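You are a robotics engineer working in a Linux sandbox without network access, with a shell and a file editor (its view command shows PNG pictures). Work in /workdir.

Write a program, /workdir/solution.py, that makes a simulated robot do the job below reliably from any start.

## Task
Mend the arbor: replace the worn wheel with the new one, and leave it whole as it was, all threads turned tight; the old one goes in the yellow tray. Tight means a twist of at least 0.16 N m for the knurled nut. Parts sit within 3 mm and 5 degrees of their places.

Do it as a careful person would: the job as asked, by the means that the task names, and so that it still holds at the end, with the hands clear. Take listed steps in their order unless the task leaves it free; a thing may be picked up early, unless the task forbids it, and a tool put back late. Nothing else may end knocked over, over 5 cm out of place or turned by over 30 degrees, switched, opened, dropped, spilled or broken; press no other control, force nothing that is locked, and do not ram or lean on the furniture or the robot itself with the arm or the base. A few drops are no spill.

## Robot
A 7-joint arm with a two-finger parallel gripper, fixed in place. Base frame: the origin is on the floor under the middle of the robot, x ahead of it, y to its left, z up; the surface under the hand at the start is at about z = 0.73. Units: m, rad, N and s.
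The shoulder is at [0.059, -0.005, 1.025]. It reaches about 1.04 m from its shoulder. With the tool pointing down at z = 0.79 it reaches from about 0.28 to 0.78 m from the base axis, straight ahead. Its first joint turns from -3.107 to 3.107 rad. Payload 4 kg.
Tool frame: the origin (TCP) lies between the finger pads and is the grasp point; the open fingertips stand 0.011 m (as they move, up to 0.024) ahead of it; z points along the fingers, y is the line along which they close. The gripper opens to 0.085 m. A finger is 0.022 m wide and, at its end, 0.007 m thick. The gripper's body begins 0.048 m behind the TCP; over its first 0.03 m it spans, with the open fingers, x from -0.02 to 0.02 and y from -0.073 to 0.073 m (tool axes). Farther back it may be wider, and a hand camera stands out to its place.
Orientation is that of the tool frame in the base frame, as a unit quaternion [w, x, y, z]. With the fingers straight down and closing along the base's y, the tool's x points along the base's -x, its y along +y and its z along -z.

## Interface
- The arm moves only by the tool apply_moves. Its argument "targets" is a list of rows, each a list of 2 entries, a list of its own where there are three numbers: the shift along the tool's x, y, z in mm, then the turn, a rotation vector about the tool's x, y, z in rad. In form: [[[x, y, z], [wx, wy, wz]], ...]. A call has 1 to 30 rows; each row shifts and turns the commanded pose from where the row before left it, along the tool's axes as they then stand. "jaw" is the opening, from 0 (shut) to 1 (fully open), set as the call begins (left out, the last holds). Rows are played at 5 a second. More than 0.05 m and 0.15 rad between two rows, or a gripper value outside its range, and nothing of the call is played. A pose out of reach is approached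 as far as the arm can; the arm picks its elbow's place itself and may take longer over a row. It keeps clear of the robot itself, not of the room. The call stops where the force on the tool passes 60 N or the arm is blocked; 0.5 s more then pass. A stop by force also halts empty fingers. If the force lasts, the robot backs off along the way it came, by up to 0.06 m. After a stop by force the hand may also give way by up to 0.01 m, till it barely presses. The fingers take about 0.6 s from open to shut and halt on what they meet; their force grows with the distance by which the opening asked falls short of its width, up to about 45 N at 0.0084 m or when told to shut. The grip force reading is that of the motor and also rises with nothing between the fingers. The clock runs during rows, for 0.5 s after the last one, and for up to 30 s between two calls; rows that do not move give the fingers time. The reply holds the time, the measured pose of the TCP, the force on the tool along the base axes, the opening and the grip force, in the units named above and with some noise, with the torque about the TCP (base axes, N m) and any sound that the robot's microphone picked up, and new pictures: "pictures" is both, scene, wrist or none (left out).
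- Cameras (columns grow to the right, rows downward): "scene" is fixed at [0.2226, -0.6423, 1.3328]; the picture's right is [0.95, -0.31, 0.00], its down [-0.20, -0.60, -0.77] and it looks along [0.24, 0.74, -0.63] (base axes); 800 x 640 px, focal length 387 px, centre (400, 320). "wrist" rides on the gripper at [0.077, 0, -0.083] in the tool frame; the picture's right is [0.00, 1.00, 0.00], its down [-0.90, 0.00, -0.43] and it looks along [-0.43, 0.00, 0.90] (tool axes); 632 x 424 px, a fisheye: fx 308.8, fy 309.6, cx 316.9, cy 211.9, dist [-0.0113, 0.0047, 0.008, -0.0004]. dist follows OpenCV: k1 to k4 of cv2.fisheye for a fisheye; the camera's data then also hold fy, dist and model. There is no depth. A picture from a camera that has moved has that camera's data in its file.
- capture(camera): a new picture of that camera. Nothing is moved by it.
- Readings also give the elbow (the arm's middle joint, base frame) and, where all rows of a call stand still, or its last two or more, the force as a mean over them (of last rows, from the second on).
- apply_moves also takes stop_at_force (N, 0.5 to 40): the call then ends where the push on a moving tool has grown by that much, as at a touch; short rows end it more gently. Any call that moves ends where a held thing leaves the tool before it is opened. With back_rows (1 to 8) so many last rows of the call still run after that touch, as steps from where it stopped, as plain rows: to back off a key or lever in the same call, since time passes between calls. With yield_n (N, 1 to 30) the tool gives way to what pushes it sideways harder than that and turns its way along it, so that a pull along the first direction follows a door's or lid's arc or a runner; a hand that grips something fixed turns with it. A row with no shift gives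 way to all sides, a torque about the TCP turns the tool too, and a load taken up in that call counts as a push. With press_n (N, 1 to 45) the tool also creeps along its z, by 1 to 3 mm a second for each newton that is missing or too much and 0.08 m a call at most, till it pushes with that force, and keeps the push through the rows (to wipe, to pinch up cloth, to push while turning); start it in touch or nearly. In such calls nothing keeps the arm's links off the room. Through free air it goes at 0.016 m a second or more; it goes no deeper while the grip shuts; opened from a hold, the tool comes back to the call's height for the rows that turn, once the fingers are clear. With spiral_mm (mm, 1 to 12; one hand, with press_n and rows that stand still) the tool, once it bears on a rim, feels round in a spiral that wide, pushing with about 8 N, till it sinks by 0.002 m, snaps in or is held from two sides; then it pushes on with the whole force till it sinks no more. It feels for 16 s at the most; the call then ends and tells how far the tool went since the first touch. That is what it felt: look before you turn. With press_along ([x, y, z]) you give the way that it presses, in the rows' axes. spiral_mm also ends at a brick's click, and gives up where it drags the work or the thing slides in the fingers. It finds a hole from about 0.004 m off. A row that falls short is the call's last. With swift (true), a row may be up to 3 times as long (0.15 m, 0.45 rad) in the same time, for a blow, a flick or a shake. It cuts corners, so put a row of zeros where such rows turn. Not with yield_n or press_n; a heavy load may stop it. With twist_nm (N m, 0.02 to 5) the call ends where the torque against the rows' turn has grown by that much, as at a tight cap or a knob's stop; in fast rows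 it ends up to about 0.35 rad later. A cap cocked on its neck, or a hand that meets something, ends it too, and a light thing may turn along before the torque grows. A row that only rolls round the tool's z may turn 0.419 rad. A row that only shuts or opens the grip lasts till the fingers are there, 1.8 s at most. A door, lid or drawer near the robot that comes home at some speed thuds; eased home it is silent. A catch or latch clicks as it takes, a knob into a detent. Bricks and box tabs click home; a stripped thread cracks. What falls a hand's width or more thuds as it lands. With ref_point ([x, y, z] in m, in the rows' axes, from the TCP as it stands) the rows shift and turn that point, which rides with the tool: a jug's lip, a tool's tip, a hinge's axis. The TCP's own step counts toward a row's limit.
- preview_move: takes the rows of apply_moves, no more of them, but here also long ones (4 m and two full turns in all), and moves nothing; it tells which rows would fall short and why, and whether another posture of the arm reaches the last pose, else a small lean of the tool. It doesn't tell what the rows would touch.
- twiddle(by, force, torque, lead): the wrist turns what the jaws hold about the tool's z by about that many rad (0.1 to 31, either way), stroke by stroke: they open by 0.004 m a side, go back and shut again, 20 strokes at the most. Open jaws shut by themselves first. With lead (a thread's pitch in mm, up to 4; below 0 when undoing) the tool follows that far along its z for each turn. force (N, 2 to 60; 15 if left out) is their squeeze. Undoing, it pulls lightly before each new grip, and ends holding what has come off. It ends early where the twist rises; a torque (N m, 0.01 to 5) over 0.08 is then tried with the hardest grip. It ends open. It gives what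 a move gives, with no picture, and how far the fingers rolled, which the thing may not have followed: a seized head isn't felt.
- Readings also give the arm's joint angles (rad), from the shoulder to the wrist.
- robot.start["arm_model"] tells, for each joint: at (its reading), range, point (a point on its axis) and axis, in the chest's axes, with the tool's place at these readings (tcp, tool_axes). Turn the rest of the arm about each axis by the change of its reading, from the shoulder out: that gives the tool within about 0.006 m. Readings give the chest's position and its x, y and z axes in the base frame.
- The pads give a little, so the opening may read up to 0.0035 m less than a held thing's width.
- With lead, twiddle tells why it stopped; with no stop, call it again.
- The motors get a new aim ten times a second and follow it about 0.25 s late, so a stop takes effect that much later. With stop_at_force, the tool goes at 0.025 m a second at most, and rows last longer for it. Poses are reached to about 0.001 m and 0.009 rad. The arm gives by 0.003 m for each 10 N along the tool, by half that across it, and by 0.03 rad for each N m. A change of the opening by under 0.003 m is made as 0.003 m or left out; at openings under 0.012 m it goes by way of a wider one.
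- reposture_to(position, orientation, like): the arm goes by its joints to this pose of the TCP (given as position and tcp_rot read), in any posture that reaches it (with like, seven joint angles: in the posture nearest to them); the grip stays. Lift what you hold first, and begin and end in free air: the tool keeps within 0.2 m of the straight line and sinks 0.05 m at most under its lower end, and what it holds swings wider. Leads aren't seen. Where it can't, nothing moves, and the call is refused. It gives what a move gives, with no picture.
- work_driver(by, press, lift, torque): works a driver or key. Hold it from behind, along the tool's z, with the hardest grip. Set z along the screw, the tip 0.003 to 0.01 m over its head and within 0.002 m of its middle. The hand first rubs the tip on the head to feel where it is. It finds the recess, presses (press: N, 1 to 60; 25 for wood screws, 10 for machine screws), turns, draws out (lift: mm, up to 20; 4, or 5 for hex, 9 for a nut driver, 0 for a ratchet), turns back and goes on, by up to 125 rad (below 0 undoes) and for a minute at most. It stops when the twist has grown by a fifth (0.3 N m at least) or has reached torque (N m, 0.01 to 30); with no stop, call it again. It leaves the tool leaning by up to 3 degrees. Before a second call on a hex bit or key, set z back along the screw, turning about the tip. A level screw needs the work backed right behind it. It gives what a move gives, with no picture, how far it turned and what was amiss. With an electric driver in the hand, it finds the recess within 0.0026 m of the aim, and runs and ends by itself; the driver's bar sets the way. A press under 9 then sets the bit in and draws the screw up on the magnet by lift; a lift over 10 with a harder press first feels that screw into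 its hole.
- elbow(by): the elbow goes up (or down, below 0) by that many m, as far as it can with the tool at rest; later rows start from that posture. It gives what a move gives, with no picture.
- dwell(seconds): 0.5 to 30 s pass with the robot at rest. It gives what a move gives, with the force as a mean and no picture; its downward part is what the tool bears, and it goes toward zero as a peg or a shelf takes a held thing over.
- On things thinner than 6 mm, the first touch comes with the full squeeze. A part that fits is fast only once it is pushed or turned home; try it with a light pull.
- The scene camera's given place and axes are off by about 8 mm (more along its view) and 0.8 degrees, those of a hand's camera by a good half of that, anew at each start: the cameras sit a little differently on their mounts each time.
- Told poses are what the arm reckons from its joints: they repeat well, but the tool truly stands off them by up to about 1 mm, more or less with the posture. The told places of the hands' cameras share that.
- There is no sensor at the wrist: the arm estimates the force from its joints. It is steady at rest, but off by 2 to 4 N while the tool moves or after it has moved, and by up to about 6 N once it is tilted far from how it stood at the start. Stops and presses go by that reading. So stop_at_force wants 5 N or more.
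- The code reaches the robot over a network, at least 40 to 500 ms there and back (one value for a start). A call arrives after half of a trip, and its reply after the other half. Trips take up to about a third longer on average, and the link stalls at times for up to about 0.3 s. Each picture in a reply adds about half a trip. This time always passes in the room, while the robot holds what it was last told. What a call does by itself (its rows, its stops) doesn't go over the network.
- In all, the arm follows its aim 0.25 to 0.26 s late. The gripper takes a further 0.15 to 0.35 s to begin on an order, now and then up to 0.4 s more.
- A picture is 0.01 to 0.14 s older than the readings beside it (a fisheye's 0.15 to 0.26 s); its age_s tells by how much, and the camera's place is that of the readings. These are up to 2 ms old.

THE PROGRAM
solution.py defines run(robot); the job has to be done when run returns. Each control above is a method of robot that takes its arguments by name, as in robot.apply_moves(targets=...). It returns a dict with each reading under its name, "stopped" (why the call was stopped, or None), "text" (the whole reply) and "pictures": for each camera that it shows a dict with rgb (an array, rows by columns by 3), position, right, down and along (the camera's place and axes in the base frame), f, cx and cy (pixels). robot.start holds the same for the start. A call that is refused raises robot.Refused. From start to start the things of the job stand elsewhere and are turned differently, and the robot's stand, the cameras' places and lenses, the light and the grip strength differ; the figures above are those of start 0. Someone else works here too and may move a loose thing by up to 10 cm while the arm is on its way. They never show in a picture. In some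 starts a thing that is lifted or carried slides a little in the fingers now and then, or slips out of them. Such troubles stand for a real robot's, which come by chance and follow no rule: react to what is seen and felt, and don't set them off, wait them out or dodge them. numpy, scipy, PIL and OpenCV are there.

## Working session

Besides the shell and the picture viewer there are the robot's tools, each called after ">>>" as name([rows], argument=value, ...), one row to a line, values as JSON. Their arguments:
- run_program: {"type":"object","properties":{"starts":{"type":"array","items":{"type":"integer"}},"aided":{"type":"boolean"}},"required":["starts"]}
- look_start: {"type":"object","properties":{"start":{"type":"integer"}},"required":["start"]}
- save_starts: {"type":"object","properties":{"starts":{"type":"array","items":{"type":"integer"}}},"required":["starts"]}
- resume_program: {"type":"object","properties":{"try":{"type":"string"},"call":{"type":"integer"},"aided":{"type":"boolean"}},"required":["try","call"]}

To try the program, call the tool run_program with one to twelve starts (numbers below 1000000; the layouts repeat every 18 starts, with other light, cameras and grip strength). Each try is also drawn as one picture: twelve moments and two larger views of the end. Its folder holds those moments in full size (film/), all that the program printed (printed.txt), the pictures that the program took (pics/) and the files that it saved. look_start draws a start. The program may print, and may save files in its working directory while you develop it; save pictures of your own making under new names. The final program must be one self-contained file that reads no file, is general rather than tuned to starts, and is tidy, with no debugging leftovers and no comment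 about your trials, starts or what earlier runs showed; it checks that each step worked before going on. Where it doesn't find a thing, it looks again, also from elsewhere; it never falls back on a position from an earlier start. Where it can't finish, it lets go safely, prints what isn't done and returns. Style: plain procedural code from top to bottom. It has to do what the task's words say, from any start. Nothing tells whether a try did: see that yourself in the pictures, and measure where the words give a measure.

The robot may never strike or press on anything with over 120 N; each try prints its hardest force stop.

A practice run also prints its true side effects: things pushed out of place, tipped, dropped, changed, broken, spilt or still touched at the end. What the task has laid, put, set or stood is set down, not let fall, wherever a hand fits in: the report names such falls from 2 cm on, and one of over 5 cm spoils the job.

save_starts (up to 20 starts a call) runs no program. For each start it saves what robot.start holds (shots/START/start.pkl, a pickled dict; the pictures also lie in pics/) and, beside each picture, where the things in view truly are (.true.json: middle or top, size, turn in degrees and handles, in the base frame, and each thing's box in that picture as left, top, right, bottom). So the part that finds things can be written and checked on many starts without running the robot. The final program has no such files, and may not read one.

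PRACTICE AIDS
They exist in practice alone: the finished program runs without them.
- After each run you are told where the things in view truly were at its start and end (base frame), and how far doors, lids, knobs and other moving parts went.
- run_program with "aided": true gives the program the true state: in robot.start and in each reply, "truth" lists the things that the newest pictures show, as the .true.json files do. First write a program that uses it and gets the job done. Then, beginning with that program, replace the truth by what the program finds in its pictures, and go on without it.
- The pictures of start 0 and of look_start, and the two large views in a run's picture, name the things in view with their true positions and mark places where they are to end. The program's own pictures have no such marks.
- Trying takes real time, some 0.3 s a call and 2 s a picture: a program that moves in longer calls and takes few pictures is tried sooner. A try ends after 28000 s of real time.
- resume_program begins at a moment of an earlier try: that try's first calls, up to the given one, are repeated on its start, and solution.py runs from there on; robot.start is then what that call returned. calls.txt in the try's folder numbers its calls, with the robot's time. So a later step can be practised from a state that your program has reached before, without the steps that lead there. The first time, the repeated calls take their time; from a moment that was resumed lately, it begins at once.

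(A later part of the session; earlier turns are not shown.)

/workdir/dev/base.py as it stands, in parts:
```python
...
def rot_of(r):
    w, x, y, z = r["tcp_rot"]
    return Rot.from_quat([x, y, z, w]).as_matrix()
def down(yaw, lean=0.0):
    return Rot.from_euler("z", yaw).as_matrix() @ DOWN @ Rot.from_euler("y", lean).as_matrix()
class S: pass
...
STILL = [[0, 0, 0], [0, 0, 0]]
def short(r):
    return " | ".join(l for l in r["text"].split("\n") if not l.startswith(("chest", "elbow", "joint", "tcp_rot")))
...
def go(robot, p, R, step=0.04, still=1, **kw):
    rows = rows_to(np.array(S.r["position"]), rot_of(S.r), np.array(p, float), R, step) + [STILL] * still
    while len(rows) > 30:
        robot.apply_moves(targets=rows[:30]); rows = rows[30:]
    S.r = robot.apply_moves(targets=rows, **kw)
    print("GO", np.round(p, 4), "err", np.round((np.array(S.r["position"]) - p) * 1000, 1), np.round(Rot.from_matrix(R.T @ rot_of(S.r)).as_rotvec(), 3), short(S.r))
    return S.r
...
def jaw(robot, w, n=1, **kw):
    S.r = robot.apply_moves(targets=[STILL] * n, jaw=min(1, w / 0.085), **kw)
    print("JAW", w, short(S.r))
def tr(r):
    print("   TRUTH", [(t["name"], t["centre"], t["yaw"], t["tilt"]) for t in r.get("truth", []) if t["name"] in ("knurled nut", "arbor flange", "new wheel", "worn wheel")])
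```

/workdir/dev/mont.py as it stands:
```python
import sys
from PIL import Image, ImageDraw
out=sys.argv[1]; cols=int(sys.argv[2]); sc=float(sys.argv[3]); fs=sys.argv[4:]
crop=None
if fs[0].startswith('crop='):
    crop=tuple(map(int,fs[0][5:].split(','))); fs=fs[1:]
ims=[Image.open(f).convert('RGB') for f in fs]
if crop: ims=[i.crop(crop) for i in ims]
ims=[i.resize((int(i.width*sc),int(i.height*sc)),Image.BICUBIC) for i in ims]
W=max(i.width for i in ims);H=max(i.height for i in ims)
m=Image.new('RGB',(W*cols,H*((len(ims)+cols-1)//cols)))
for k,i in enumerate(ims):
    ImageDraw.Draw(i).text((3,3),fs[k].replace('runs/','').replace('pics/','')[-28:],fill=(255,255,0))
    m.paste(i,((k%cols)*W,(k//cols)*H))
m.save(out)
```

```bash
cd /workdir; cat runs/004_start0/printed.txt | cut -c1-420 | head -24; cd runs/004_start0/pics;  python3 /workdir/dev/mont.py /tmp/a.png 5 1.3 crop=170,110,470,400 $(ls *wrist.png | tail -20)
```

```text
TW time_s: 351.9 | position: [0.5687, 0.0207, 0.8893] | contact_force: [-0.1, -0.1, -0.8] | mean force: [-0.04, -0.22, -0.96] | wrist_torque: [0.14, 0.03, 0.18] | width: 0.042 | gripper_force: 0.1 | fingers rolled: -3.054 | strokes: 4 | stopped: it turns too hard, or the strokes slip, at about 0.64 N m
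   TRUTH [('new wheel', [0.49, 0.233, 0.747], -4.0, 0), ('arbor flange', [0.569, 0.021, 0.844], -80.0, 0), ('knurled nut', [0.569, 0.021, 0.866], 37.0, 0), ('worn wheel', [0.569, 0.021, 0.83], -80.0, 0)]
TW time_s: 415.3 | position: [0.5691, 0.0209, 0.8913] | contact_force: [0.2, -0.5, -1.0] | mean force: [0.24, -0.41, -0.96] | wrist_torque: [0.17, 0.09, 0.09] | width: 0.042 | gripper_force: 0.0 | fingers rolled: -10.821 | strokes: 4
   TRUTH [('new wheel', [0.49, 0.233, 0.747], -4.0, 0), ('arbor flange', [0.569, 0.021, 0.844], -80.0, 0), ('knurled nut', [0.569, 0.021, 0.866], 38.0, 0), ('worn wheel', [0.569, 0.021, 0.83], -80.0, 0)]
TW time_s: 464.1 | position: [0.5686, 0.0209, 0.8932] | contact_force: [-0.4, -0.7, -0.5] | mean force: [-0.35, -0.54, -0.62] | wrist_torque: [0.21, -0.09, 0.16] | width: 0.0408 | gripper_force: 0.0 | fingers rolled: -4.259 | strokes: 4 | stopped: it turns too hard, or the strokes slip, at about 0.63 N m
   TRUTH [('new wheel', [0.49, 0.233, 0.747], -4.0, 0), ('arbor flange', [0.569, 0.021, 0.844], -80.0, 0), ('knurled nut', [0.569, 0.021, 0.866], 37.0, 0), ('worn wheel', [0.569, 0.021, 0.83], -80.0, 0)]
TW time_s: 513.8 | position: [0.5691, 0.0208, 0.8981] | contact_force: [-1.0, 0.0, -0.4] | mean force: [-1.0, 0.09, -0.42] | wrist_torque: [-0.03, 0.02, 0.22] | width: 0.0 | gripper_force: 35.5 | fingers rolled: -5.184 | strokes: 3 | stopped: the grip shut on nothing
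   TRUTH [('new wheel', [0.49, 0.233, 0.747], -4.0, 0), ('arbor flange', [0.569, 0.021, 0.844], -80.0, 0), ('knurled nut', [0.569, 0.021, 0.866], 38.0, 0), ('worn wheel', [0.569, 0.021, 0.83], -80.0, 0)]
GO [0.5691 0.0208 0.9281] err [-0.1 -0.2  0. ] [0.002 0.002 0.   ] time_s: 516.9 | position: [0.569, 0.0206, 0.9281] | contact_force: [-0.1, -0.3, -1.9] | wrist_torque: [0.15, 0.08, 0.14] | width: 0.0 | gripper_force: 35.8
   TRUTH [('new wheel', [0.49, 0.233, 0.747], -4.0, 0), ('arbor flange', [0.569, 0.021, 0.844], -80.0, 0), ('knurled nut', [0.569, 0.021, 0.866], 38.0, 0), ('worn wheel', [0.569, 0.021, 0.83], -80.0, 0)]
GO [ 0.479 -0.089  0.92 ] err [-0.1  0.4  0.1] [-0.001 -0.001  0.003] time_s: 520.9 | position: [0.4789, -0.0886, 0.9201] | contact_force: [-0.3, -1.8, -0.4] | wrist_torque: [0.28, 0.05, 0.28] | width: 0.0 | gripper_force: 36.1
GO [ 0.479 -0.089  0.765] err [ 0.4 -0.8 -0.4] [ 0.     0.003 -0.   ] time_s: 522.8 | position: [0.4794, -0.0898, 0.7646] | contact_force: [0.4, -0.9, -1.0] | wrist_torque: [0.12, 0.23, 0.27] | width: 0.0 | gripper_force: 36.5
GO [ 0.479 -0.089  0.74 ] err [ 0.2 -0.1 14.1] [ 0.     0.003 -0.   ] time_s: 525.3 | position: [0.4792, -0.0891, 0.7541] | contact_force: [-0.5, -0.2, 1.2] | wrist_torque: [0.05, 0.03, 0.33] | width: 0.0 | gripper_force: 36.0 | stopped in row 8: the force on the tool changed by as much as was asked; the commanded pose now lies on the row's line, as far along as the tool got
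JAW 0.045 time_s: 527.1 | position: [0.4794, -0.089, 0.7544] | contact_force: [-0.9, 0.0, 0.7] | mean force: [-0.8, -0.11, 0.87] | wrist_torque: [-0.1, -0.06, 0.25] | width: 0.0456 | gripper_force: 0.0
GO [ 0.479 -0.089  0.8  ] err [-0.3  0.1 -0.4] [ 0.001  0.001 -0.   ] time_s: 528.6 | position: [0.4787, -0.0889, 0.7996] | contact_force: [0.8, -1.2, -1.6] | wrist_torque: [0.32, 0.14, 0.25] | width: 0.0456 | gripper_force: 0.0
   TRUTH [('arbor flange', [0.569, 0.021, 0.816], -80.0, 180), ('new wheel', [0.49, 0.233, 0.747], -4.0, 0), ('arbor flange', [0.569, 0.021, 0.844], -80.0, 0), ('knurled nut', [0.569, 0.021, 0.866], 38.0, 0), ('worn wheel', [0.569, 0.021, 0.83], -80.0, 0)]
GO [ 0.479 -0.089  0.92 ] err [0.5 0.1 0. ] [ 0.001  0.001 -0.   ] time_s: 530.8 | position: [0.4795, -0.0889, 0.92] | contact_force: [0.0, 0.2, -0.3] | wrist_torque: [0.16, -0.03, 0.09] | width: 0.0456 | gripper_force: 0.0
GO [0.569 0.021 0.9  ] err [-0.4  0.7 -0.3] [-0.003 -0.006 -0.003] time_s: 532.9 | position: [0.5686, 0.0217, 0.8997] | contact_force: [-0.8, -1.5, -2.0] | wrist_torque: [0.17, 0.01, 0.1] | width: 0.0504 | gripper_force: 0.0
GO [0.569  0.021  0.8635] err [-0.1 -0.2 -0.2] [-0.001  0.004 -0.003] time_s: 534.3 | position: [0.5689, 0.0208, 0.8633] | contact_force: [-0.9, -1.1, -2.5] | wrist_torque: [0.24, -0.02, 0.23] | width: 0.0504 | gripper_force: 0.1
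JAW 0.0 time_s: 536.5 | position: [0.569, 0.0207, 0.8637] | contact_force: [-1.5, -1.7, -2.5] | mean force: [-1.22, -1.53, -2.57] | wrist_torque: [0.23, -0.11, 0.32] | width: 0.0332 | gripper_force: 44.6
GO [0.569 0.021 0.91 ] err [-0.1 -0.8 -0.2] [0.    0.003 0.007] time_s: 539.8 | position: [0.5689, 0.0202, 0.9098] | contact_force: [-0.4, -0.2, -3.9] | wrist_torque: [0.11, 0.04, 0.04] | width: 0.0332 | gripper_force: 44.3
   TRUTH [('new wheel', [0.49, 0.233, 0.747], -4.0, 0), ('arbor flange', [0.569, 0.021, 0.89], -80.0, 0), ('knurled nut', [0.569, 0.021, 0.903], 37.0, 0), ('worn wheel', [0.569, 0.021, 0.83], -80.0, 0)]
GO [ 0.569 -0.099  0.92 ] err [ 0.2 -0.  -0.7] [ 0.001 -0.001 -0.   ] time_s: 541.8 | position: [0.5692, -0.099, 0.9193] | contact_force: [1.1, -1.3, -2.5] | wrist_torque: [0.37, 0.23, 0.36] | width: 0.0332 | gripper_force: 44.4
GO [ 0.569 -0.099  0.765] err [-0.2  0.5 -0.3] [ 0.001 -0.001 -0.   ] time_s: 543.7 | position: [0.5688, -0.0985, 0.7647] | contact_force: [0.6, -0.2, -2.4] | wrist_torque: [-0.1, 0.28, 0.3] | width: 0.0332 | gripper_force: 44.9
```

View /tmp/a.png

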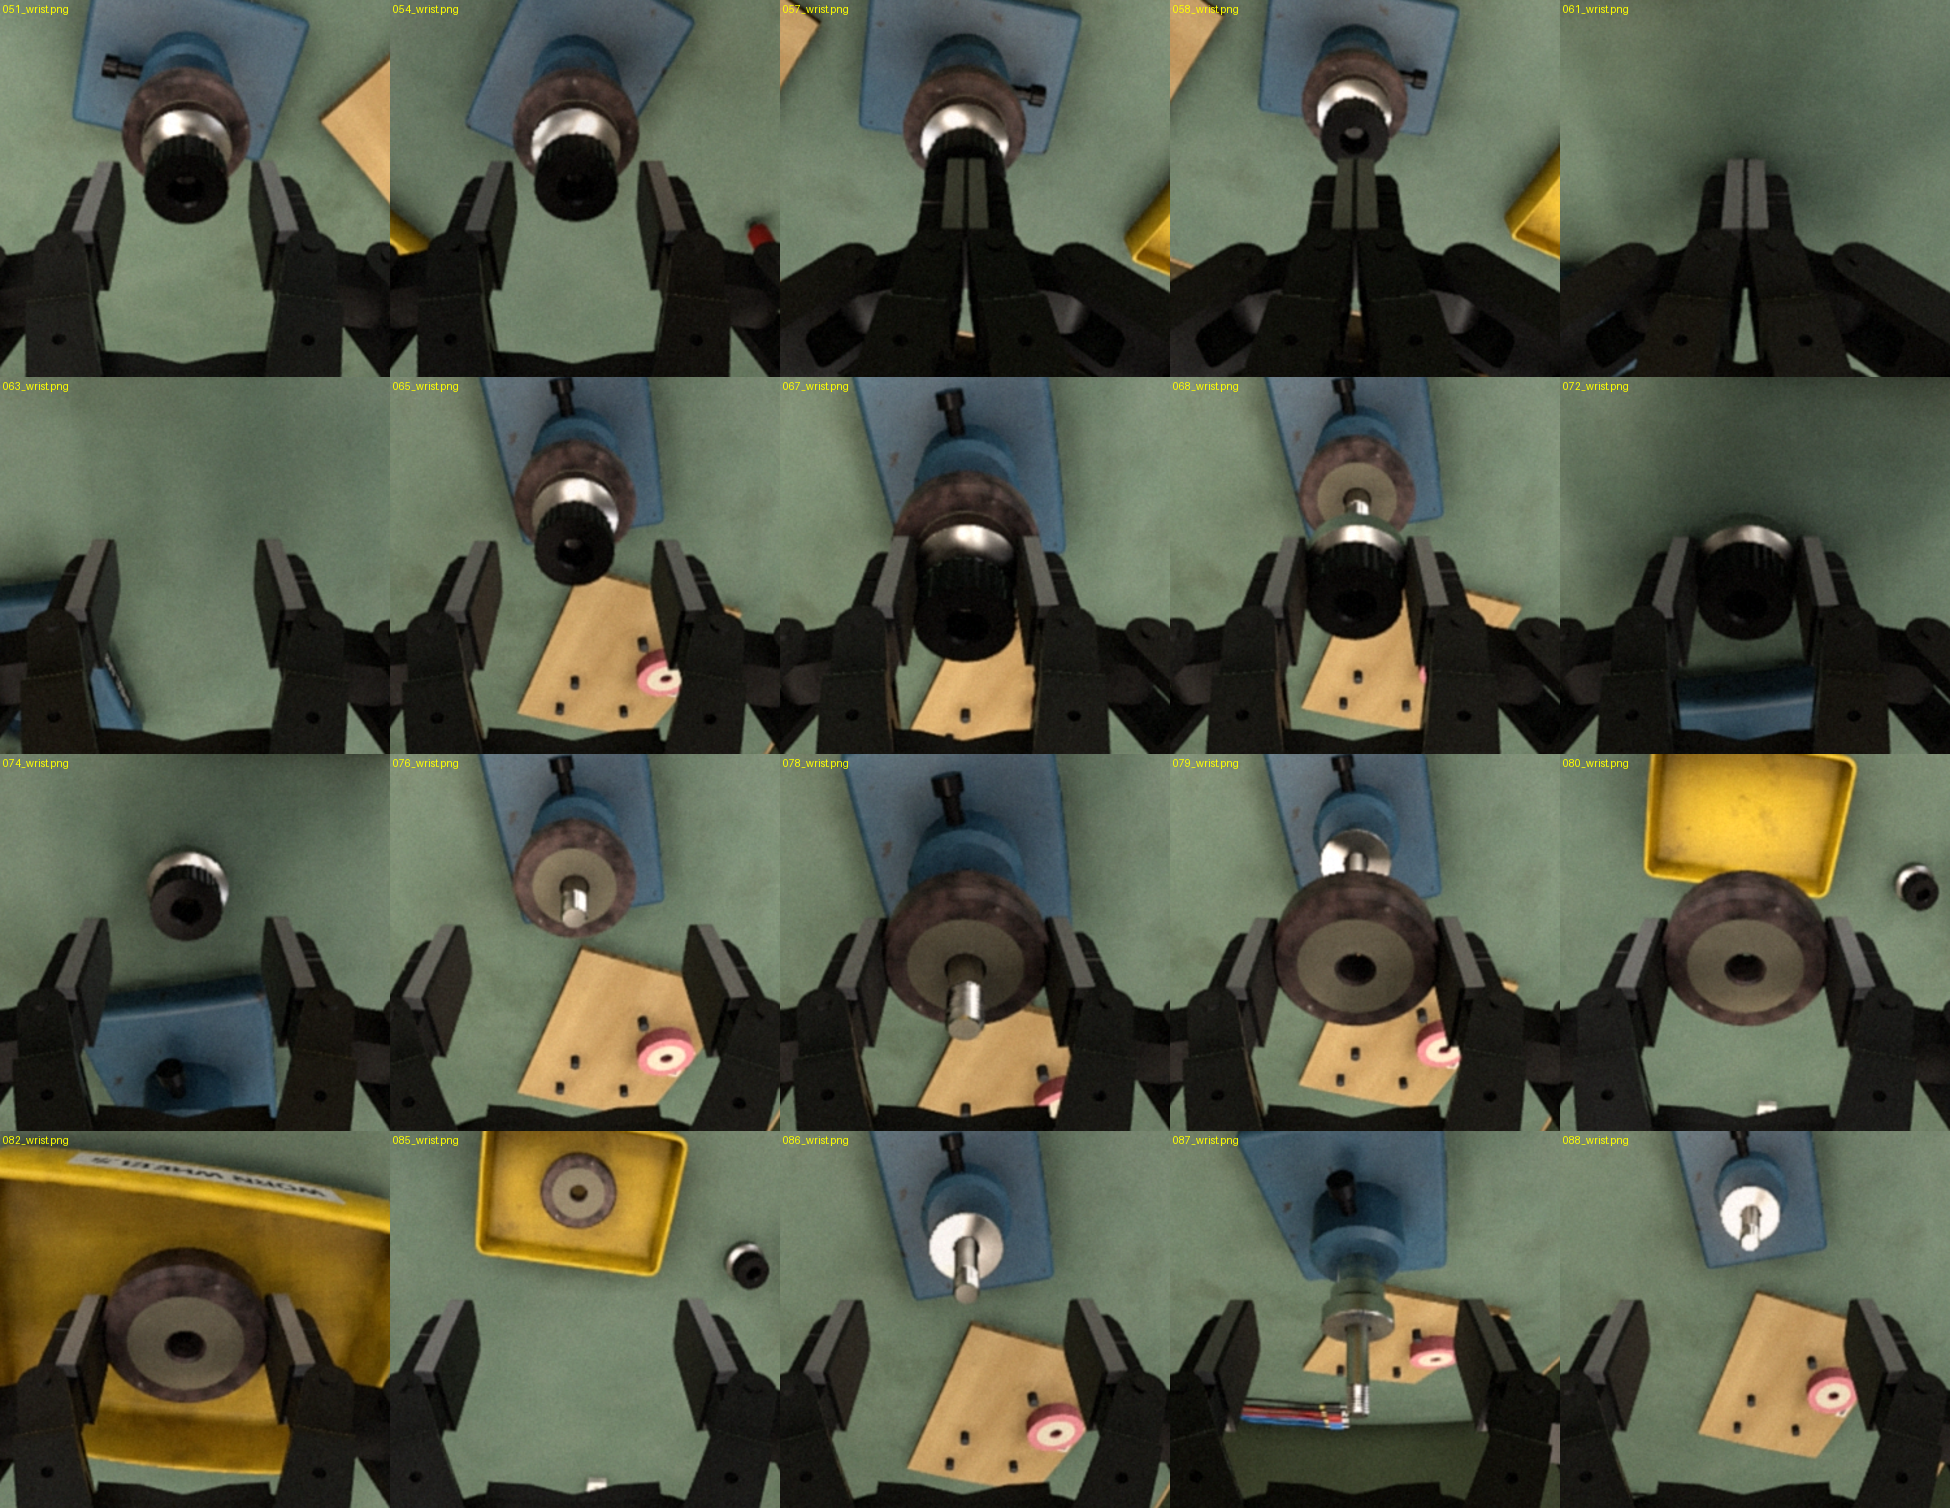

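```bash
cd /workdir; cat >> dev/base.py <<'EOF'
def yaw_of(R):
    return np.arctan2(-R[1, 0], -R[0, 0])
def roll(robot, ang, dz=0.0, pre=0.0, **kw):
    n = int(np.ceil(abs(ang) / 0.41))
    rows = [[[0, 0, 0], [0, 0, ang / n]] for _ in range(n)]
    if dz: rows.insert(n // 2, [[0, 0, -dz], [0, 0, 0]])
    if pre: rows.insert(0, [[0, 0, -pre], [0, 0, 0]])
    S.r = robot.apply_moves(targets=rows, **kw)
    print("ROLL", ang, "yaw", round(yaw_of(rot_of(S.r)), 3), S.r["joint angles"], short(S.r))
    return S.r
EOF
cat dev/base.py > solution.py; cat >> solution.py <<'EOF'
def run(robot):
    S.r = robot.start
    a = np.array([0.569, 0.021, 0])
    R = down(0.6)
    go(robot, a + [0, 0, 0.93], R, jaw=0.04 / 0.085)
    go(robot, a + [0, 0, 0.8765], R)
    for i in range(11):
        jaw(robot, 0.0)
        z0 = S.r["position"][2]
        tr(roll(robot, -4.8, dz=1.15, pre=0.0, pictures="wrist", twist_nm=0.5 if i == 0 else 0.25))
        turned = (yaw_of(rot_of(S.r)) - 0.6) % (2 * np.pi)
        if i >= 7:
            S.r = robot.apply_moves(targets=[[[0, 0, -1], [0, 0, 0]]] * 2 + [STILL] * 2, pictures="wrist")
            print("PULL", short(S.r)); tr(S.r)
            S.r = robot.apply_moves(targets=[[[0, 0, -1], [0, 0, 0]]] * 2 + [STILL] * 2, pictures="wrist")
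            print("PULL", short(S.r)); tr(S.r)
            if S.r["contact_force"][2] > -6: break
            S.r = robot.apply_moves(targets=[[[0, 0, 4], [0, 0, 0]]])
        jaw(robot, 0.038)
        roll(robot, turned)
    tr(go(robot, a + [0, 0, 0.91], rot_of(S.r), step=0.004, stop_at_force=20, pictures="wrist"))
EOF
```

```text
(no output)
```

>>> run_program(starts=[0], aided=true)

```text
start 0: the program ran to its end; ended at 117 s after 35 calls; force stops 0; side effects: ga nut is still touched; picture: runs/005_start0/film.png
truly, at the start (base frame, m): arbor middle [0.569, 0.021, 0.796], turned -80.0 degrees; new wheel middle [0.49, 0.233, 0.747], turned -4.0 degrees; arbor flange middle [0.569, 0.021, 0.844], turned -80.0 degrees; knurled nut middle [0.569, 0.021, 0.857], turned -80.0 degrees; worn wheel middle [0.569, 0.021, 0.83], turned -80.0 degrees; tray top [0.51, -0.231, 0.734], turned -98.0 degrees; yellow tray middle [0.51, -0.231, 0.745], turned -98.0 degrees
truly, at the end (base frame, m): arbor middle [0.569, 0.021, 0.796], turned -80.0 degrees; new wheel middle [0.49, 0.233, 0.747], turned -4.0 degrees; arbor flange middle [0.569, 0.021, 0.844], turned -80.0 degrees; knurled nut middle [0.569, 0.02, 0.89], turned -38.0 degrees; worn wheel middle [0.569, 0.021, 0.83], turned -80.0 degrees; tray top [0.51, -0.231, 0.734], turned -98.0 degrees; end stop middle [0.775, 0.005, 0.752], turned -103.0 degrees; wheel board middle [0.53, 0.241, 0.74], turned -110.0 degrees; yellow tray middle [0.51, -0.231, 0.745], turned -98.0 degrees
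'new wheel', [0.49, 0.233, 0.747], -4.0, 0), ('arbor flange', [0.569, 0.021, 0.844], -80.0, 0), ('knurled nut', [0.569, 0.021, 0.865], 45.0, 0), ('worn wheel', [0.569, 0.021, 0.83], -80.0, 0)]
JAW 0.038 time_s: 99.7 | position: [0.5685, 0.0212, 0.8849] | contact_force: [-1.0, -0.6, 0.0] | mean force: [-2.5, 0.65, -1.12] | wrist_torque: [0.3, -0.06, 0.1] | width: 0.0376 | gripper_force: 0.1
ROLL 4.803287059563089 yaw 0.595 [0.686, 0.908, 1.234, 1.557, -0.876, 1.307, -1.885] time_s: 104.4 | position: [0.5693, 0.0205, 0.8854] | contact_force: [-1.4, 0.7, -2.0] | wrist_torque: [-0.04, -0.22, 0.13] | width: 0.0376 | gripper_force: 0.1
JAW 0.0 time_s: 105.8 | position: [0.5689, 0.0203, 0.8854] | contact_force: [-2.4, 1.2, -0.5] | mean force: [-1.99, 0.71, -0.86] | wrist_torque: [0.06, -0.1, 0.15] | width: 0.0272 | gripper_force: 44.8
ROLL -4.8 yaw -0.88 [-0.567, 0.981, -1.239, 1.504, 0.941, 1.328, 1.503] time_s: 110.6 | position: [0.5686, 0.0208, 0.8865] | contact_force: [-2.4, 3.6, -2.2] | wrist_torque: [0.09, -0.02, 0.03] | width: 0.0272 | gripper_force: 44.2
   TRUTH [('new wheel', [0.49, 0.233, 0.747], -4.0, 0), ('arbor flange', [0.569, 0.021, 0.844], -80.0, 0), ('knurled nut', [0.569, 0.02, 0.867], -38.0, 0), ('worn wheel', [0.569, 0.021, 0.83], -80.0, 0)]
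PULL time_s: 112.5 | position: [0.5685, 0.0209, 0.8874] | contact_force: [-2.3, 3.9, -2.4] | mean force: [-2.27, 3.78, -2.34] | wrist_torque: [0.12, -0.02, 0.09] | width: 0.0272 | gripper_force: 44.7
   TRUTH [('new wheel', [0.49, 0.233, 0.747], -4.0, 0), ('arbor flange', [0.569, 0.021, 0.844], -80.0, 0), ('knurled nut', [0.569, 0.02, 0.868], -38.0, 0), ('worn wheel', [0.569, 0.021, 0.83], -80.0, 0)]
PULL time_s: 114.4 | position: [0.5693, 0.0202, 0.8902] | contact_force: [0.1, -1.1, -2.1] | mean force: [-0.16, -0.7, -1.65] | wrist_torque: [0.25, -0.05, -0.08] | width: 0.0272 | gripper_force: 45.6
   TRUTH [('new wheel', [0.49, 0.233, 0.747], -4.0, 0), ('arbor flange', [0.569, 0.021, 0.844], -80.0, 0), ('knurled nut', [0.57, 0.02, 0.87], -38.0, 0), ('worn wheel', [0.569, 0.021, 0.83], -80.0, 0)]
GO [0.569 0.021 0.91 ] err [ 0.1 -0.5  0. ] [0. 0. 0.] time_s: 116.7 | position: [0.5691, 0.0205, 0.91] | contact_force: [-0.9, -0.9, -3.7] | wrist_torque: [0.23, -0.06, 0.05] | width: 0.0272 | gripper_force: 44.7
   TRUTH [('new wheel', [0.49, 0.233, 0.747], -4.0, 0), ('arbor flange', [0.569, 0.021, 0.844], -80.0, 0), ('knurled nut', [0.569, 0.02, 0.89], -38.0, 0), ('worn wheel', [0.569, 0.021, 0.83], -80.0, 0)]
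```

```bash
cd /workdir; cat runs/005_start0/printed.txt | sed "s/\[.*('knurled nut'/('knurled nut'/; s/, ('worn.*//; s/| mean force[^|]*//; s/contact_force/F/; s/wrist_torque/T/; s/gripper_force/g/; s/position/p/" | cut -c1-330
```

```text
GO [0.569 0.021 0.93 ] err [-0.2  0.6 -0.4] [-0.004  0.001 -0.003] time_s: 2.7 | p: [0.5688, 0.0216, 0.9296] | F: [0.8, -1.4, -1.5] | T: [0.38, 0.1, 0.16] | width: 0.04 | g: 0.0
GO [0.569  0.021  0.8765] err [ 0.7 -1.2  1.1] [ 0.001 -0.004  0.007] time_s: 4.2 | p: [0.5697, 0.0198, 0.8776] | F: [0.0, 0.9, -1.8] | T: [0.02, 0.06, 0.11] | width: 0.04 | g: 0.0
JAW 0.0 time_s: 5.7 | p: [0.5688, 0.0208, 0.8781] | F: [-1.6, 1.7, -0.5] | T: [0.2, -0.08, 0.22] | width: 0.0276 | g: 44.3
ROLL -4.8 yaw -0.88 [-0.557, 0.976, -1.204, 1.508, 0.929, 1.304, 1.511] time_s: 12.8 | p: [0.5686, 0.0212, 0.8793] | F: [-2.0, 3.3, 1.0] | T: [0.18, 0.11, 0.11] | width: 0.0276 | g: 44.9
   TRUTH ('knurled nut', [0.569, 0.021, 0.859], -164.0, 0)
JAW 0.038 time_s: 15.3 | p: [0.5686, 0.0211, 0.8793] | F: [0.2, -0.1, -1.6] | T: [0.03, 0.01, 0.04] | width: 0.0376 | g: 0.0
ROLL 4.803287059563089 yaw 0.593 [0.684, 0.916, 1.227, 1.567, -0.887, 1.293, -1.88] time_s: 20.1 | p: [0.5694, 0.0202, 0.8786] | F: [0.0, -0.2, -1.4] | T: [0.13, 0.0, 0.09] | width: 0.0376 | g: 0.1
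JAW 0.0 time_s: 21.6 | p: [0.5689, 0.0206, 0.8787] | F: [-2.7, 2.0, -1.3] | T: [0.17, -0.37, 0.16] | width: 0.0272 | g: 45.1
ROLL -4.8 yaw -0.878 [-0.571, 1.009, -1.267, 1.513, 0.981, 1.342, 1.477] time_s: 26.4 | p: [0.5684, 0.0213, 0.8799] | F: [-4.8, 4.5, -2.6] | T: [0.16, -0.22, -0.01] | width: 0.0272 | g: 44.4
   TRUTH ('knurled nut', [0.569, 0.021, 0.86], 113.0, 0)
JAW 0.038 time_s: 28.9 | p: [0.5685, 0.0211, 0.8799] | F: [-1.0, -1.2, -1.6] | T: [0.18, -0.18, 0.16] | width: 0.0384 | g: 0.1
ROLL 4.8050871687090755 yaw 0.588 [0.714, 0.979, 1.339, 1.567, -0.967, 1.37, -1.831] time_s: 33.5 | p: [0.5692, 0.0204, 0.88] | F: [-1.1, 0.4, -0.8] | T: [0.08, -0.05, 0.1] | width: 0.0384 | g: 0.1
JAW 0.0 time_s: 35.0 | p: [0.5688, 0.0204, 0.8796] | F: [-1.4, 1.0, -0.2] | T: [0.06, -0.18, 0.15] | width: 0.0272 | g: 45.1
ROLL -4.8 yaw -0.884 [-0.571, 1.012, -1.272, 1.51, 0.983, 1.349, 1.471] time_s: 39.9 | p: [0.5685, 0.0214, 0.8809] | F: [-1.5, 3.7, -3.7] | T: [0.19, 0.32, 0.11] | width: 0.0272 | g: 44.8
   TRUTH ('knurled nut', [0.569, 0.021, 0.861], 26.0, 0)
JAW 0.038 time_s: 42.2 | p: [0.5687, 0.0211, 0.8809] | F: [-0.2, 0.3, -2.6] | T: [0.02, -0.02, 0.16] | width: 0.038 | g: 0.0
ROLL 4.798812452631836 yaw 0.59 [0.702, 0.956, 1.299, 1.56, -0.935, 1.347, -1.85] time_s: 46.9 | p: [0.5698, 0.0204, 0.8811] | F: [0.1, 0.0, -0.7] | T: [-0.02, 0.0, 0.0] | width: 0.038 | g: 0.0
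JAW 0.0 time_s: 48.5 | p: [0.5687, 0.0206, 0.8805] | F: [-0.2, 1.3, 0.0] | T: [0.14, 0.25, 0.09] | width: 0.0276 | g: 44.9
ROLL -4.8 yaw -0.883 [-0.559, 0.979, -1.22, 1.506, 0.937, 1.318, 1.503] time_s: 53.3 | p: [0.5686, 0.0212, 0.8818] | F: [-2.8, 5.0, -2.4] | T: [-0.01, 0.04, 0.08] | width: 0.0276 | g: 44.6
   TRUTH ('knurled nut', [0.569, 0.021, 0.862], -61.0, 0)
JAW 0.038 time_s: 55.8 | p: [0.5688, 0.0208, 0.8819] | F: [-0.4, 1.6, -1.4] | T: [-0.21, -0.02, 0.13] | width: 0.0384 | g: 0.2
ROLL 4.800624583755662 yaw 0.593 [0.703, 0.951, 1.299, 1.562, -0.93, 1.346, -1.85] time_s: 60.5 | p: [0.5696, 0.0201, 0.8821] | F: [-1.2, -1.2, -2.0] | T: [0.19, -0.05, 0.13] | width: 0.0384 | g: 0.0
JAW 0.0 time_s: 61.9 | p: [0.569, 0.0205, 0.882] | F: [-0.9, 0.9, -0.7] | T: [0.24, 0.16, -0.04] | width: 0.028 | g: 44.9
ROLL -4.8 yaw -0.883 [-0.555, 0.963, -1.197, 1.506, 0.916, 1.302, 1.517] time_s: 66.9 | p: [0.5688, 0.021, 0.8831] | F: [-3.2, 3.4, -2.7] | T: [0.26, 0.06, -0.03] | width: 0.0276 | g: 45.0
   TRUTH ('knurled nut', [0.569, 0.021, 0.863], -146.0, 0)
JAW 0.038 time_s: 69.4 | p: [0.5688, 0.0208, 0.8831] | F: [-0.5, -0.7, -1.6] | T: [0.13, -0.11, 0.08] | width: 0.0376 | g: 0.0
ROLL 4.8006204964633135 yaw 0.592 [0.677, 0.899, 1.213, 1.562, -0.867, 1.293, -1.892] time_s: 74.2 | p: [0.5691, 0.0202, 0.8834] | F: [0.2, -0.4, -1.0] | T: [0.01, 0.13, 0.23] | width: 0.0376 | g: 0.1
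JAW 0.0 time_s: 75.7 | p: [0.5688, 0.0203, 0.8829] | F: [0.6, 0.6, -0.3] | T: [0.17, 0.34, 0.17] | width: 0.028 | g: 45.1
ROLL -4.8 yaw -0.889 [-0.578, 1.028, -1.309, 1.506, 1.005, 1.377, 1.452] time_s: 83.7 | p: [0.5685, 0.0212, 0.884] | F: [-1.0, 3.6, -2.6] | T: [-0.08, 0.17, 0.07] | width: 0.028 | g: 44.6
   TRUTH ('knurled nut', [0.569, 0.021, 0.864], 129.0, 0)
JAW 0.038 time_s: 86.2 | p: [0.5686, 0.0212, 0.8841] | F: [0.7, 0.0, -2.4] | T: [-0.04, 0.2, 0.08] | width: 0.0376 | g: 0.1
ROLL 4.794335445512109 yaw 0.592 [0.71, 0.962, 1.321, 1.56, -0.942, 1.363, -1.841] time_s: 90.7 | p: [0.5689, 0.0203, 0.8839] | F: [1.2, 0.1, -2.3] | T: [-0.05, 0.18, 0.05] | width: 0.038 | g: 0.0
JAW 0.0 time_s: 92.4 | p: [0.5686, 0.0202, 0.8836] | F: [-1.1, 0.5, -1.6] | T: [0.1, 0.25, -0.12] | width: 0.0276 | g: 45.2
ROLL -4.8 yaw -0.88 [-0.574, 1.014, -1.288, 1.504, 0.984, 1.363, 1.477] time_s: 97.2 | p: [0.5683, 0.0215, 0.8848] | F: [-6.8, 4.2, -2.5] | T: [0.18, -0.3, 0.08] | width: 0.0276 | g: 45.2
   TRUTH ('knurled nut', [0.569, 0.021, 0.865], 45.0, 0)
JAW 0.038 time_s: 99.7 | p: [0.5685, 0.0212, 0.8849] | F: [-1.0, -0.6, 0.0] | T: [0.3, -0.06, 0.1] | width: 0.0376 | g: 0.1
ROLL 4.803287059563089 yaw 0.595 [0.686, 0.908, 1.234, 1.557, -0.876, 1.307, -1.885] time_s: 104.4 | p: [0.5693, 0.0205, 0.8854] | F: [-1.4, 0.7, -2.0] | T: [-0.04, -0.22, 0.13] | width: 0.0376 | g: 0.1
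JAW 0.0 time_s: 105.8 | p: [0.5689, 0.0203, 0.8854] | F: [-2.4, 1.2, -0.5] | T: [0.06, -0.1, 0.15] | width: 0.0272 | g: 44.8
ROLL -4.8 yaw -0.88 [-0.567, 0.981, -1.239, 1.504, 0.941, 1.328, 1.503] time_s: 110.6 | p: [0.5686, 0.0208, 0.8865] | F: [-2.4, 3.6, -2.2] | T: [0.09, -0.02, 0.03] | width: 0.0272 | g: 44.2
   TRUTH ('knurled nut', [0.569, 0.02, 0.867], -38.0, 0)
PULL time_s: 112.5 | p: [0.5685, 0.0209, 0.8874] | F: [-2.3, 3.9, -2.4] | T: [0.12, -0.02, 0.09] | width: 0.0272 | g: 44.7
   TRUTH ('knurled nut', [0.569, 0.02, 0.868], -38.0, 0)
PULL time_s: 114.4 | p: [0.5693, 0.0202, 0.8902] | F: [0.1, -1.1, -2.1] | T: [0.25, -0.05, -0.08] | width: 0.0272 | g: 45.6
   TRUTH ('knurled nut', [0.57, 0.02, 0.87], -38.0, 0)
GO [0.569 0.021 0.91 ] err [ 0.1 -0.5  0. ] [0. 0. 0.] time_s: 116.7 | p: [0.5691, 0.0205, 0.91] | F: [-0.9, -0.9, -3.7] | T: [0.23, -0.06, 0.05] | width: 0.0272 | g: 44.7
   TRUTH ('knurled nut', [0.569, 0.02, 0.89], -38.0, 0)
```

```bash
cd /workdir; cat > dev/base2.py <<'EOF'
import numpy as np, pickle
from scipy.spatial.transform import Rotation as Rot
DOWN = np.diag([-1.0, 1.0, -1.0])
STILL = [[0, 0, 0], [0, 0, 0]]
class S: pass
def rot_of(r):
    w, x, y, z = r["tcp_rot"]
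    return Rot.from_quat([x, y, z, w]).as_matrix()
def down(yaw):
    return Rot.from_euler("z", yaw).as_matrix() @ DOWN
def yaw_of(R):
    return np.arctan2(-R[1, 0], -R[0, 0])
def short(r):
    t = " | ".join(l for l in r["text"].split("\n") if not l.startswith(("chest", "elbow", "joint", "tcp_rot")))
    for a, b in (("contact_force", "F"), ("wrist_torque", "T"), ("gripper_force", "g"), ("position", "p"), ("time_s", "t"), ("mean force", "mF"), ("; the commanded pose now lies on the row's line, as far along as the tool got", "")): t = t.replace(a, b)
    return t
def sync(r):
    S.r = r; S.p = np.array(r["position"]); S.R = rot_of(r)
    y = yaw_of(S.R); g = r["joint angles"][6] + np.pi
    S.yaw = y + 2 * np.pi * np.round((g - y) / (2 * np.pi))
def go(robot, p, yaw=None, step=0.04, still=1, tag="GO", **kw):
    p = np.array(p, float); yaw = S.yaw if yaw is None else yaw
    n = int(max(1, np.ceil(np.linalg.norm(p - S.p) / step), np.ceil(abs(yaw - S.yaw) / 0.14)))
    rows = []; R = S.R
    for i in range(1, n + 1):
        R1 = down(S.yaw + (yaw - S.yaw) * i / n)
        rows.append([(R.T @ (p - S.p) / n * 1000).tolist(), Rot.from_matrix(R.T @ R1).as_rotvec().tolist()]); R = R1
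    rows += [STILL] * still
    while len(rows) > 30:
        robot.apply_moves(targets=rows[:30]); rows = rows[30:]
    S.r = robot.apply_moves(targets=rows, **kw)
    S.p, S.R, S.yaw = p, R, yaw
    if S.r["stopped"] or "press_n" in kw: S.p = np.array([p[0], p[1], S.r["position"][2]])
    print(tag, np.round(p, 4), "err", np.round((np.array(S.r["position"]) - p) * 1000, 1), short(S.r))
    return S.r
def jaw(robot, w, n=1, **kw):
    S.r = robot.apply_moves(targets=[STILL] * n, jaw=min(1, w / 0.085), **kw)
    print("JAW", w, short(S.r))
def tr(r):
    print("   TRUTH", [(t["name"], t["centre"], t["yaw"], t["tilt"]) for t in r.get("truth", []) if t["name"] in ("knurled nut", "arbor flange", "new wheel", "worn wheel") and t["tilt"] < 179])
def roll(robot, ang, dz=0.0, step=0.41, **kw):
    n = int(np.ceil(abs(ang) / step))
    rows = [[[0, 0, 0], [0, 0, ang / n]] for _ in range(n)]
    if dz: rows.insert(n // 2, [[0, 0, -dz], [0, 0, 0]])
    S.r = robot.apply_moves(targets=rows, **kw)
    want = S.yaw - ang
    if S.r["stopped"]:
        p = S.p; sync(S.r); S.p[:2] = p[:2]
    else:
        S.yaw = want; S.R = down(want); S.p = S.p + [0, 0, dz / 1000]
        if "press_n" in kw: S.p[2] = S.r["position"][2]
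    print("ROLL", round(ang, 2), "yaw", round(S.yaw, 3), short(S.r))
    return S.r
def at(xy, z): return np.array([xy[0], xy[1], z])
EOF
cat dev/base2.py > solution.py; cat >> solution.py <<'EOF'
def run(robot):
    sync(robot.start)
    a = np.array([0.569, 0.021]); Y = np.pi
    pn = a + [-0.1, -0.11]; pf = a + [-0.01, -0.12]; tray = [0.51, -0.231]; nw = [0.49, 0.233]
    def setdown(xy, z, w, yaw=Y):
        go(robot, at(xy, 0.91), yaw); go(robot, at(xy, z + 0.008))
        go(robot, at(xy, z - 0.006), step=0.002, still=0, stop_at_force=6, pictures="wrist")
        jaw(robot, w); tr(go(robot, at(xy, z + 0.04), pictures="wrist")); go(robot, at(xy, 0.91))
    def pick(xy, z, w, yaw=Y):
        go(robot, at(xy, 0.91), yaw, jaw=w / 0.085, pictures="wrist"); go(robot, at(xy, z)); jaw(robot, 0, pictures="wrist")
        tr(go(robot, at(xy, 0.91), step=0.01, pictures="wrist"))
    setdown(pn, 0.757, 0.045)
    pick(a, 0.8635, 0.05); setdown(pf, 0.7555, 0.05)
    pick(a, 0.845, 0.07); setdown(tray, 0.757, 0.065)
    pick(nw, 0.762, 0.07, Y + 0.6)
    def tries(z, zend):
        for off in ([0, 0.003], [0, 0.002], [0, 0.001], [0.001, 0], [0, 0]):
            go(robot, at(a + off, z + 0.006), Y)
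            tr(go(robot, at(a + off, zend), step=0.002, still=0, stop_at_force=8, tag="TRY", pictures="wrist"))
            if any(off): go(robot, at(a + off, z + 0.006), step=0.005)
    tries(0.886, 0.840)
    jaw(robot, 0.07); tr(go(robot, at(a, 0.91), pictures="wrist"))
    pick(pf, 0.7555, 0.05)
    tries(0.8885, 0.858)
    jaw(robot, 0.05); tr(go(robot, at(a, 0.91), pictures="wrist"))
    pick(pn, 0.757, 0.045)
    go(robot, at(a, 0.90), 5.4)
    tr(go(robot, at(a, 0.88), step=0.002, still=0, stop_at_force=8, tag="TRY", pictures="wrist"))
    for i in range(10):
        y0 = S.yaw
        tr(roll(robot, 4.8, dz=-1.15, twist_nm=0.3, pictures="wrist"))
        if S.r["stopped"]: break
        jaw(robot, 0.038); roll(robot, -4.8); jaw(robot, 0)
    S.r = robot.dwell(seconds=1); print(short(S.r))
    for i in range(4):
        tr(roll(robot, 0.05, pictures="wrist"))
EOF
```

```text
(no output)
```

>>> resume_program(try="005_start0", call=35, aided=true)

```text
start 0: the program ran to its end; ended at 401 s after 106 calls; force stops 0; side effects: ga nut is still touched; picture: runs/006_start0/film.png
truly, at the start (base frame, m): arbor middle [0.569, 0.021, 0.796], turned -80.0 degrees; new wheel middle [0.49, 0.233, 0.747], turned -4.0 degrees; arbor flange middle [0.569, 0.021, 0.844], turned -80.0 degrees; knurled nut middle [0.569, 0.021, 0.857], turned -80.0 degrees; worn wheel middle [0.569, 0.021, 0.83], turned -80.0 degrees; tray top [0.51, -0.231, 0.734], turned -98.0 degrees; yellow tray middle [0.51, -0.231, 0.745], turned -98.0 degrees
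truly, at the end (base frame, m): arbor middle [0.569, 0.021, 0.796], turned -80.0 degrees; new wheel middle [0.569, 0.021, 0.83], turned -42.0 degrees; arbor flange middle [0.569, 0.021, 0.844], turned -79.0 degrees; knurled nut middle [0.569, 0.021, 0.857], turned -38.0 degrees; worn wheel middle [0.511, -0.231, 0.742], turned -80.0 degrees; tray top [0.51, -0.231, 0.734], turned -98.0 degrees; end stop middle [0.775, 0.005, 0.752], turned -103.0 degrees; wheel board middle [0.53, 0.241, 0.74], turned -110.0 degrees; yellow tray middle [0.51, -0.231, 0.745], turned -98.0 degrees; spacer bar middle [0.915, -0.215, 0.734], turned -5.0 degrees
569, 0.021, 0.844], -79.0, 0), ('knurled nut', [0.569, 0.021, 0.858], -158.0, 0), ('worn wheel', [0.511, -0.231, 0.742], -80.0, 0)]
JAW 0.038 t: 383.1 | p: [0.5693, 0.0208, 0.8792] | F: [-1.1, -1.7, -0.9] | mF: [-1.17, -1.77, -1.1] | T: [0.33, -0.06, 0.2] | width: 0.0384 | g: 0.0
ROLL -4.8 yaw 5.4 t: 387.7 | p: [0.5692, 0.0207, 0.8794] | F: [-0.4, -0.4, -2.6] | T: [0.12, -0.02, 0.17] | width: 0.0384 | g: 0.0
JAW 0 t: 389.2 | p: [0.5689, 0.0208, 0.8793] | F: [0.0, 0.3, -1.5] | mF: [-0.16, -0.04, -1.79] | T: [-0.01, 0.05, 0.21] | width: 0.0272 | g: 44.5
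ROLL 4.8 yaw 1.192 t: 393.9 | p: [0.5694, 0.0206, 0.8781] | F: [0.5, -0.4, -0.9] | T: [0.25, 0.07, -0.22] | width: 0.0268 | g: 44.3 | stopped in row 13: the torque grew by the amount asked; the commanded pose is now the measured one
   TRUTH [('new wheel', [0.569, 0.021, 0.83], -42.0, 0), ('arbor flange', [0.569, 0.021, 0.844], -79.0, 0), ('knurled nut', [0.569, 0.021, 0.857], -37.0, 0), ('worn wheel', [0.511, -0.231, 0.742], -80.0, 0)]
t: 395.9 | p: [0.5694, 0.0206, 0.8781] | F: [0.2, -0.2, -0.7] | mF: [0.14, -0.15, -0.85] | T: [0.26, 0.09, -0.17] | width: 0.0268 | g: 45.2
ROLL 0.05 yaw 1.142 t: 397.0 | p: [0.5694, 0.0206, 0.8781] | F: [0.7, -0.6, -0.8] | T: [0.01, 0.16, 0.52] | width: 0.0268 | g: 45.0
   TRUTH [('new wheel', [0.569, 0.021, 0.83], -42.0, 0), ('arbor flange', [0.569, 0.021, 0.844], -79.0, 0), ('knurled nut', [0.569, 0.021, 0.857], -38.0, 0), ('worn wheel', [0.511, -0.231, 0.742], -80.0, 0)]
ROLL 0.05 yaw 1.092 t: 398.3 | p: [0.5696, 0.021, 0.8781] | F: [-0.3, -1.4, -0.4] | T: [0.3, 0.01, 0.71] | width: 0.0272 | g: 44.7
   TRUTH [('new wheel', [0.569, 0.021, 0.83], -42.0, 0), ('arbor flange', [0.569, 0.021, 0.844], -79.0, 0), ('knurled nut', [0.569, 0.021, 0.857], -38.0, 0), ('worn wheel', [0.511, -0.231, 0.742], -80.0, 0)]
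ROLL 0.05 yaw 1.042 t: 399.6 | p: [0.5695, 0.0208, 0.8781] | F: [0.7, -1.4, -1.4] | T: [0.29, 0.29, 0.69] | width: 0.0276 | g: 44.8
   TRUTH [('new wheel', [0.569, 0.021, 0.83], -42.0, 0), ('arbor flange', [0.569, 0.021, 0.844], -79.0, 0), ('knurled nut', [0.569, 0.021, 0.857], -38.0, 0), ('worn wheel', [0.511, -0.231, 0.742], -80.0, 0)]
ROLL 0.05 yaw 0.992 t: 400.8 | p: [0.5695, 0.0209, 0.8781] | F: [-1.2, -1.7, -1.4] | T: [0.31, -0.02, 0.57] | width: 0.0276 | g: 44.5
   TRUTH [('new wheel', [0.569, 0.021, 0.83], -42.0, 0), ('arbor flange', [0.569, 0.021, 0.844], -79.0, 0), ('knurled nut', [0.569, 0.021, 0.857], -38.0, 0), ('worn wheel', [0.511, -0.231, 0.742], -80.0, 0)]
```

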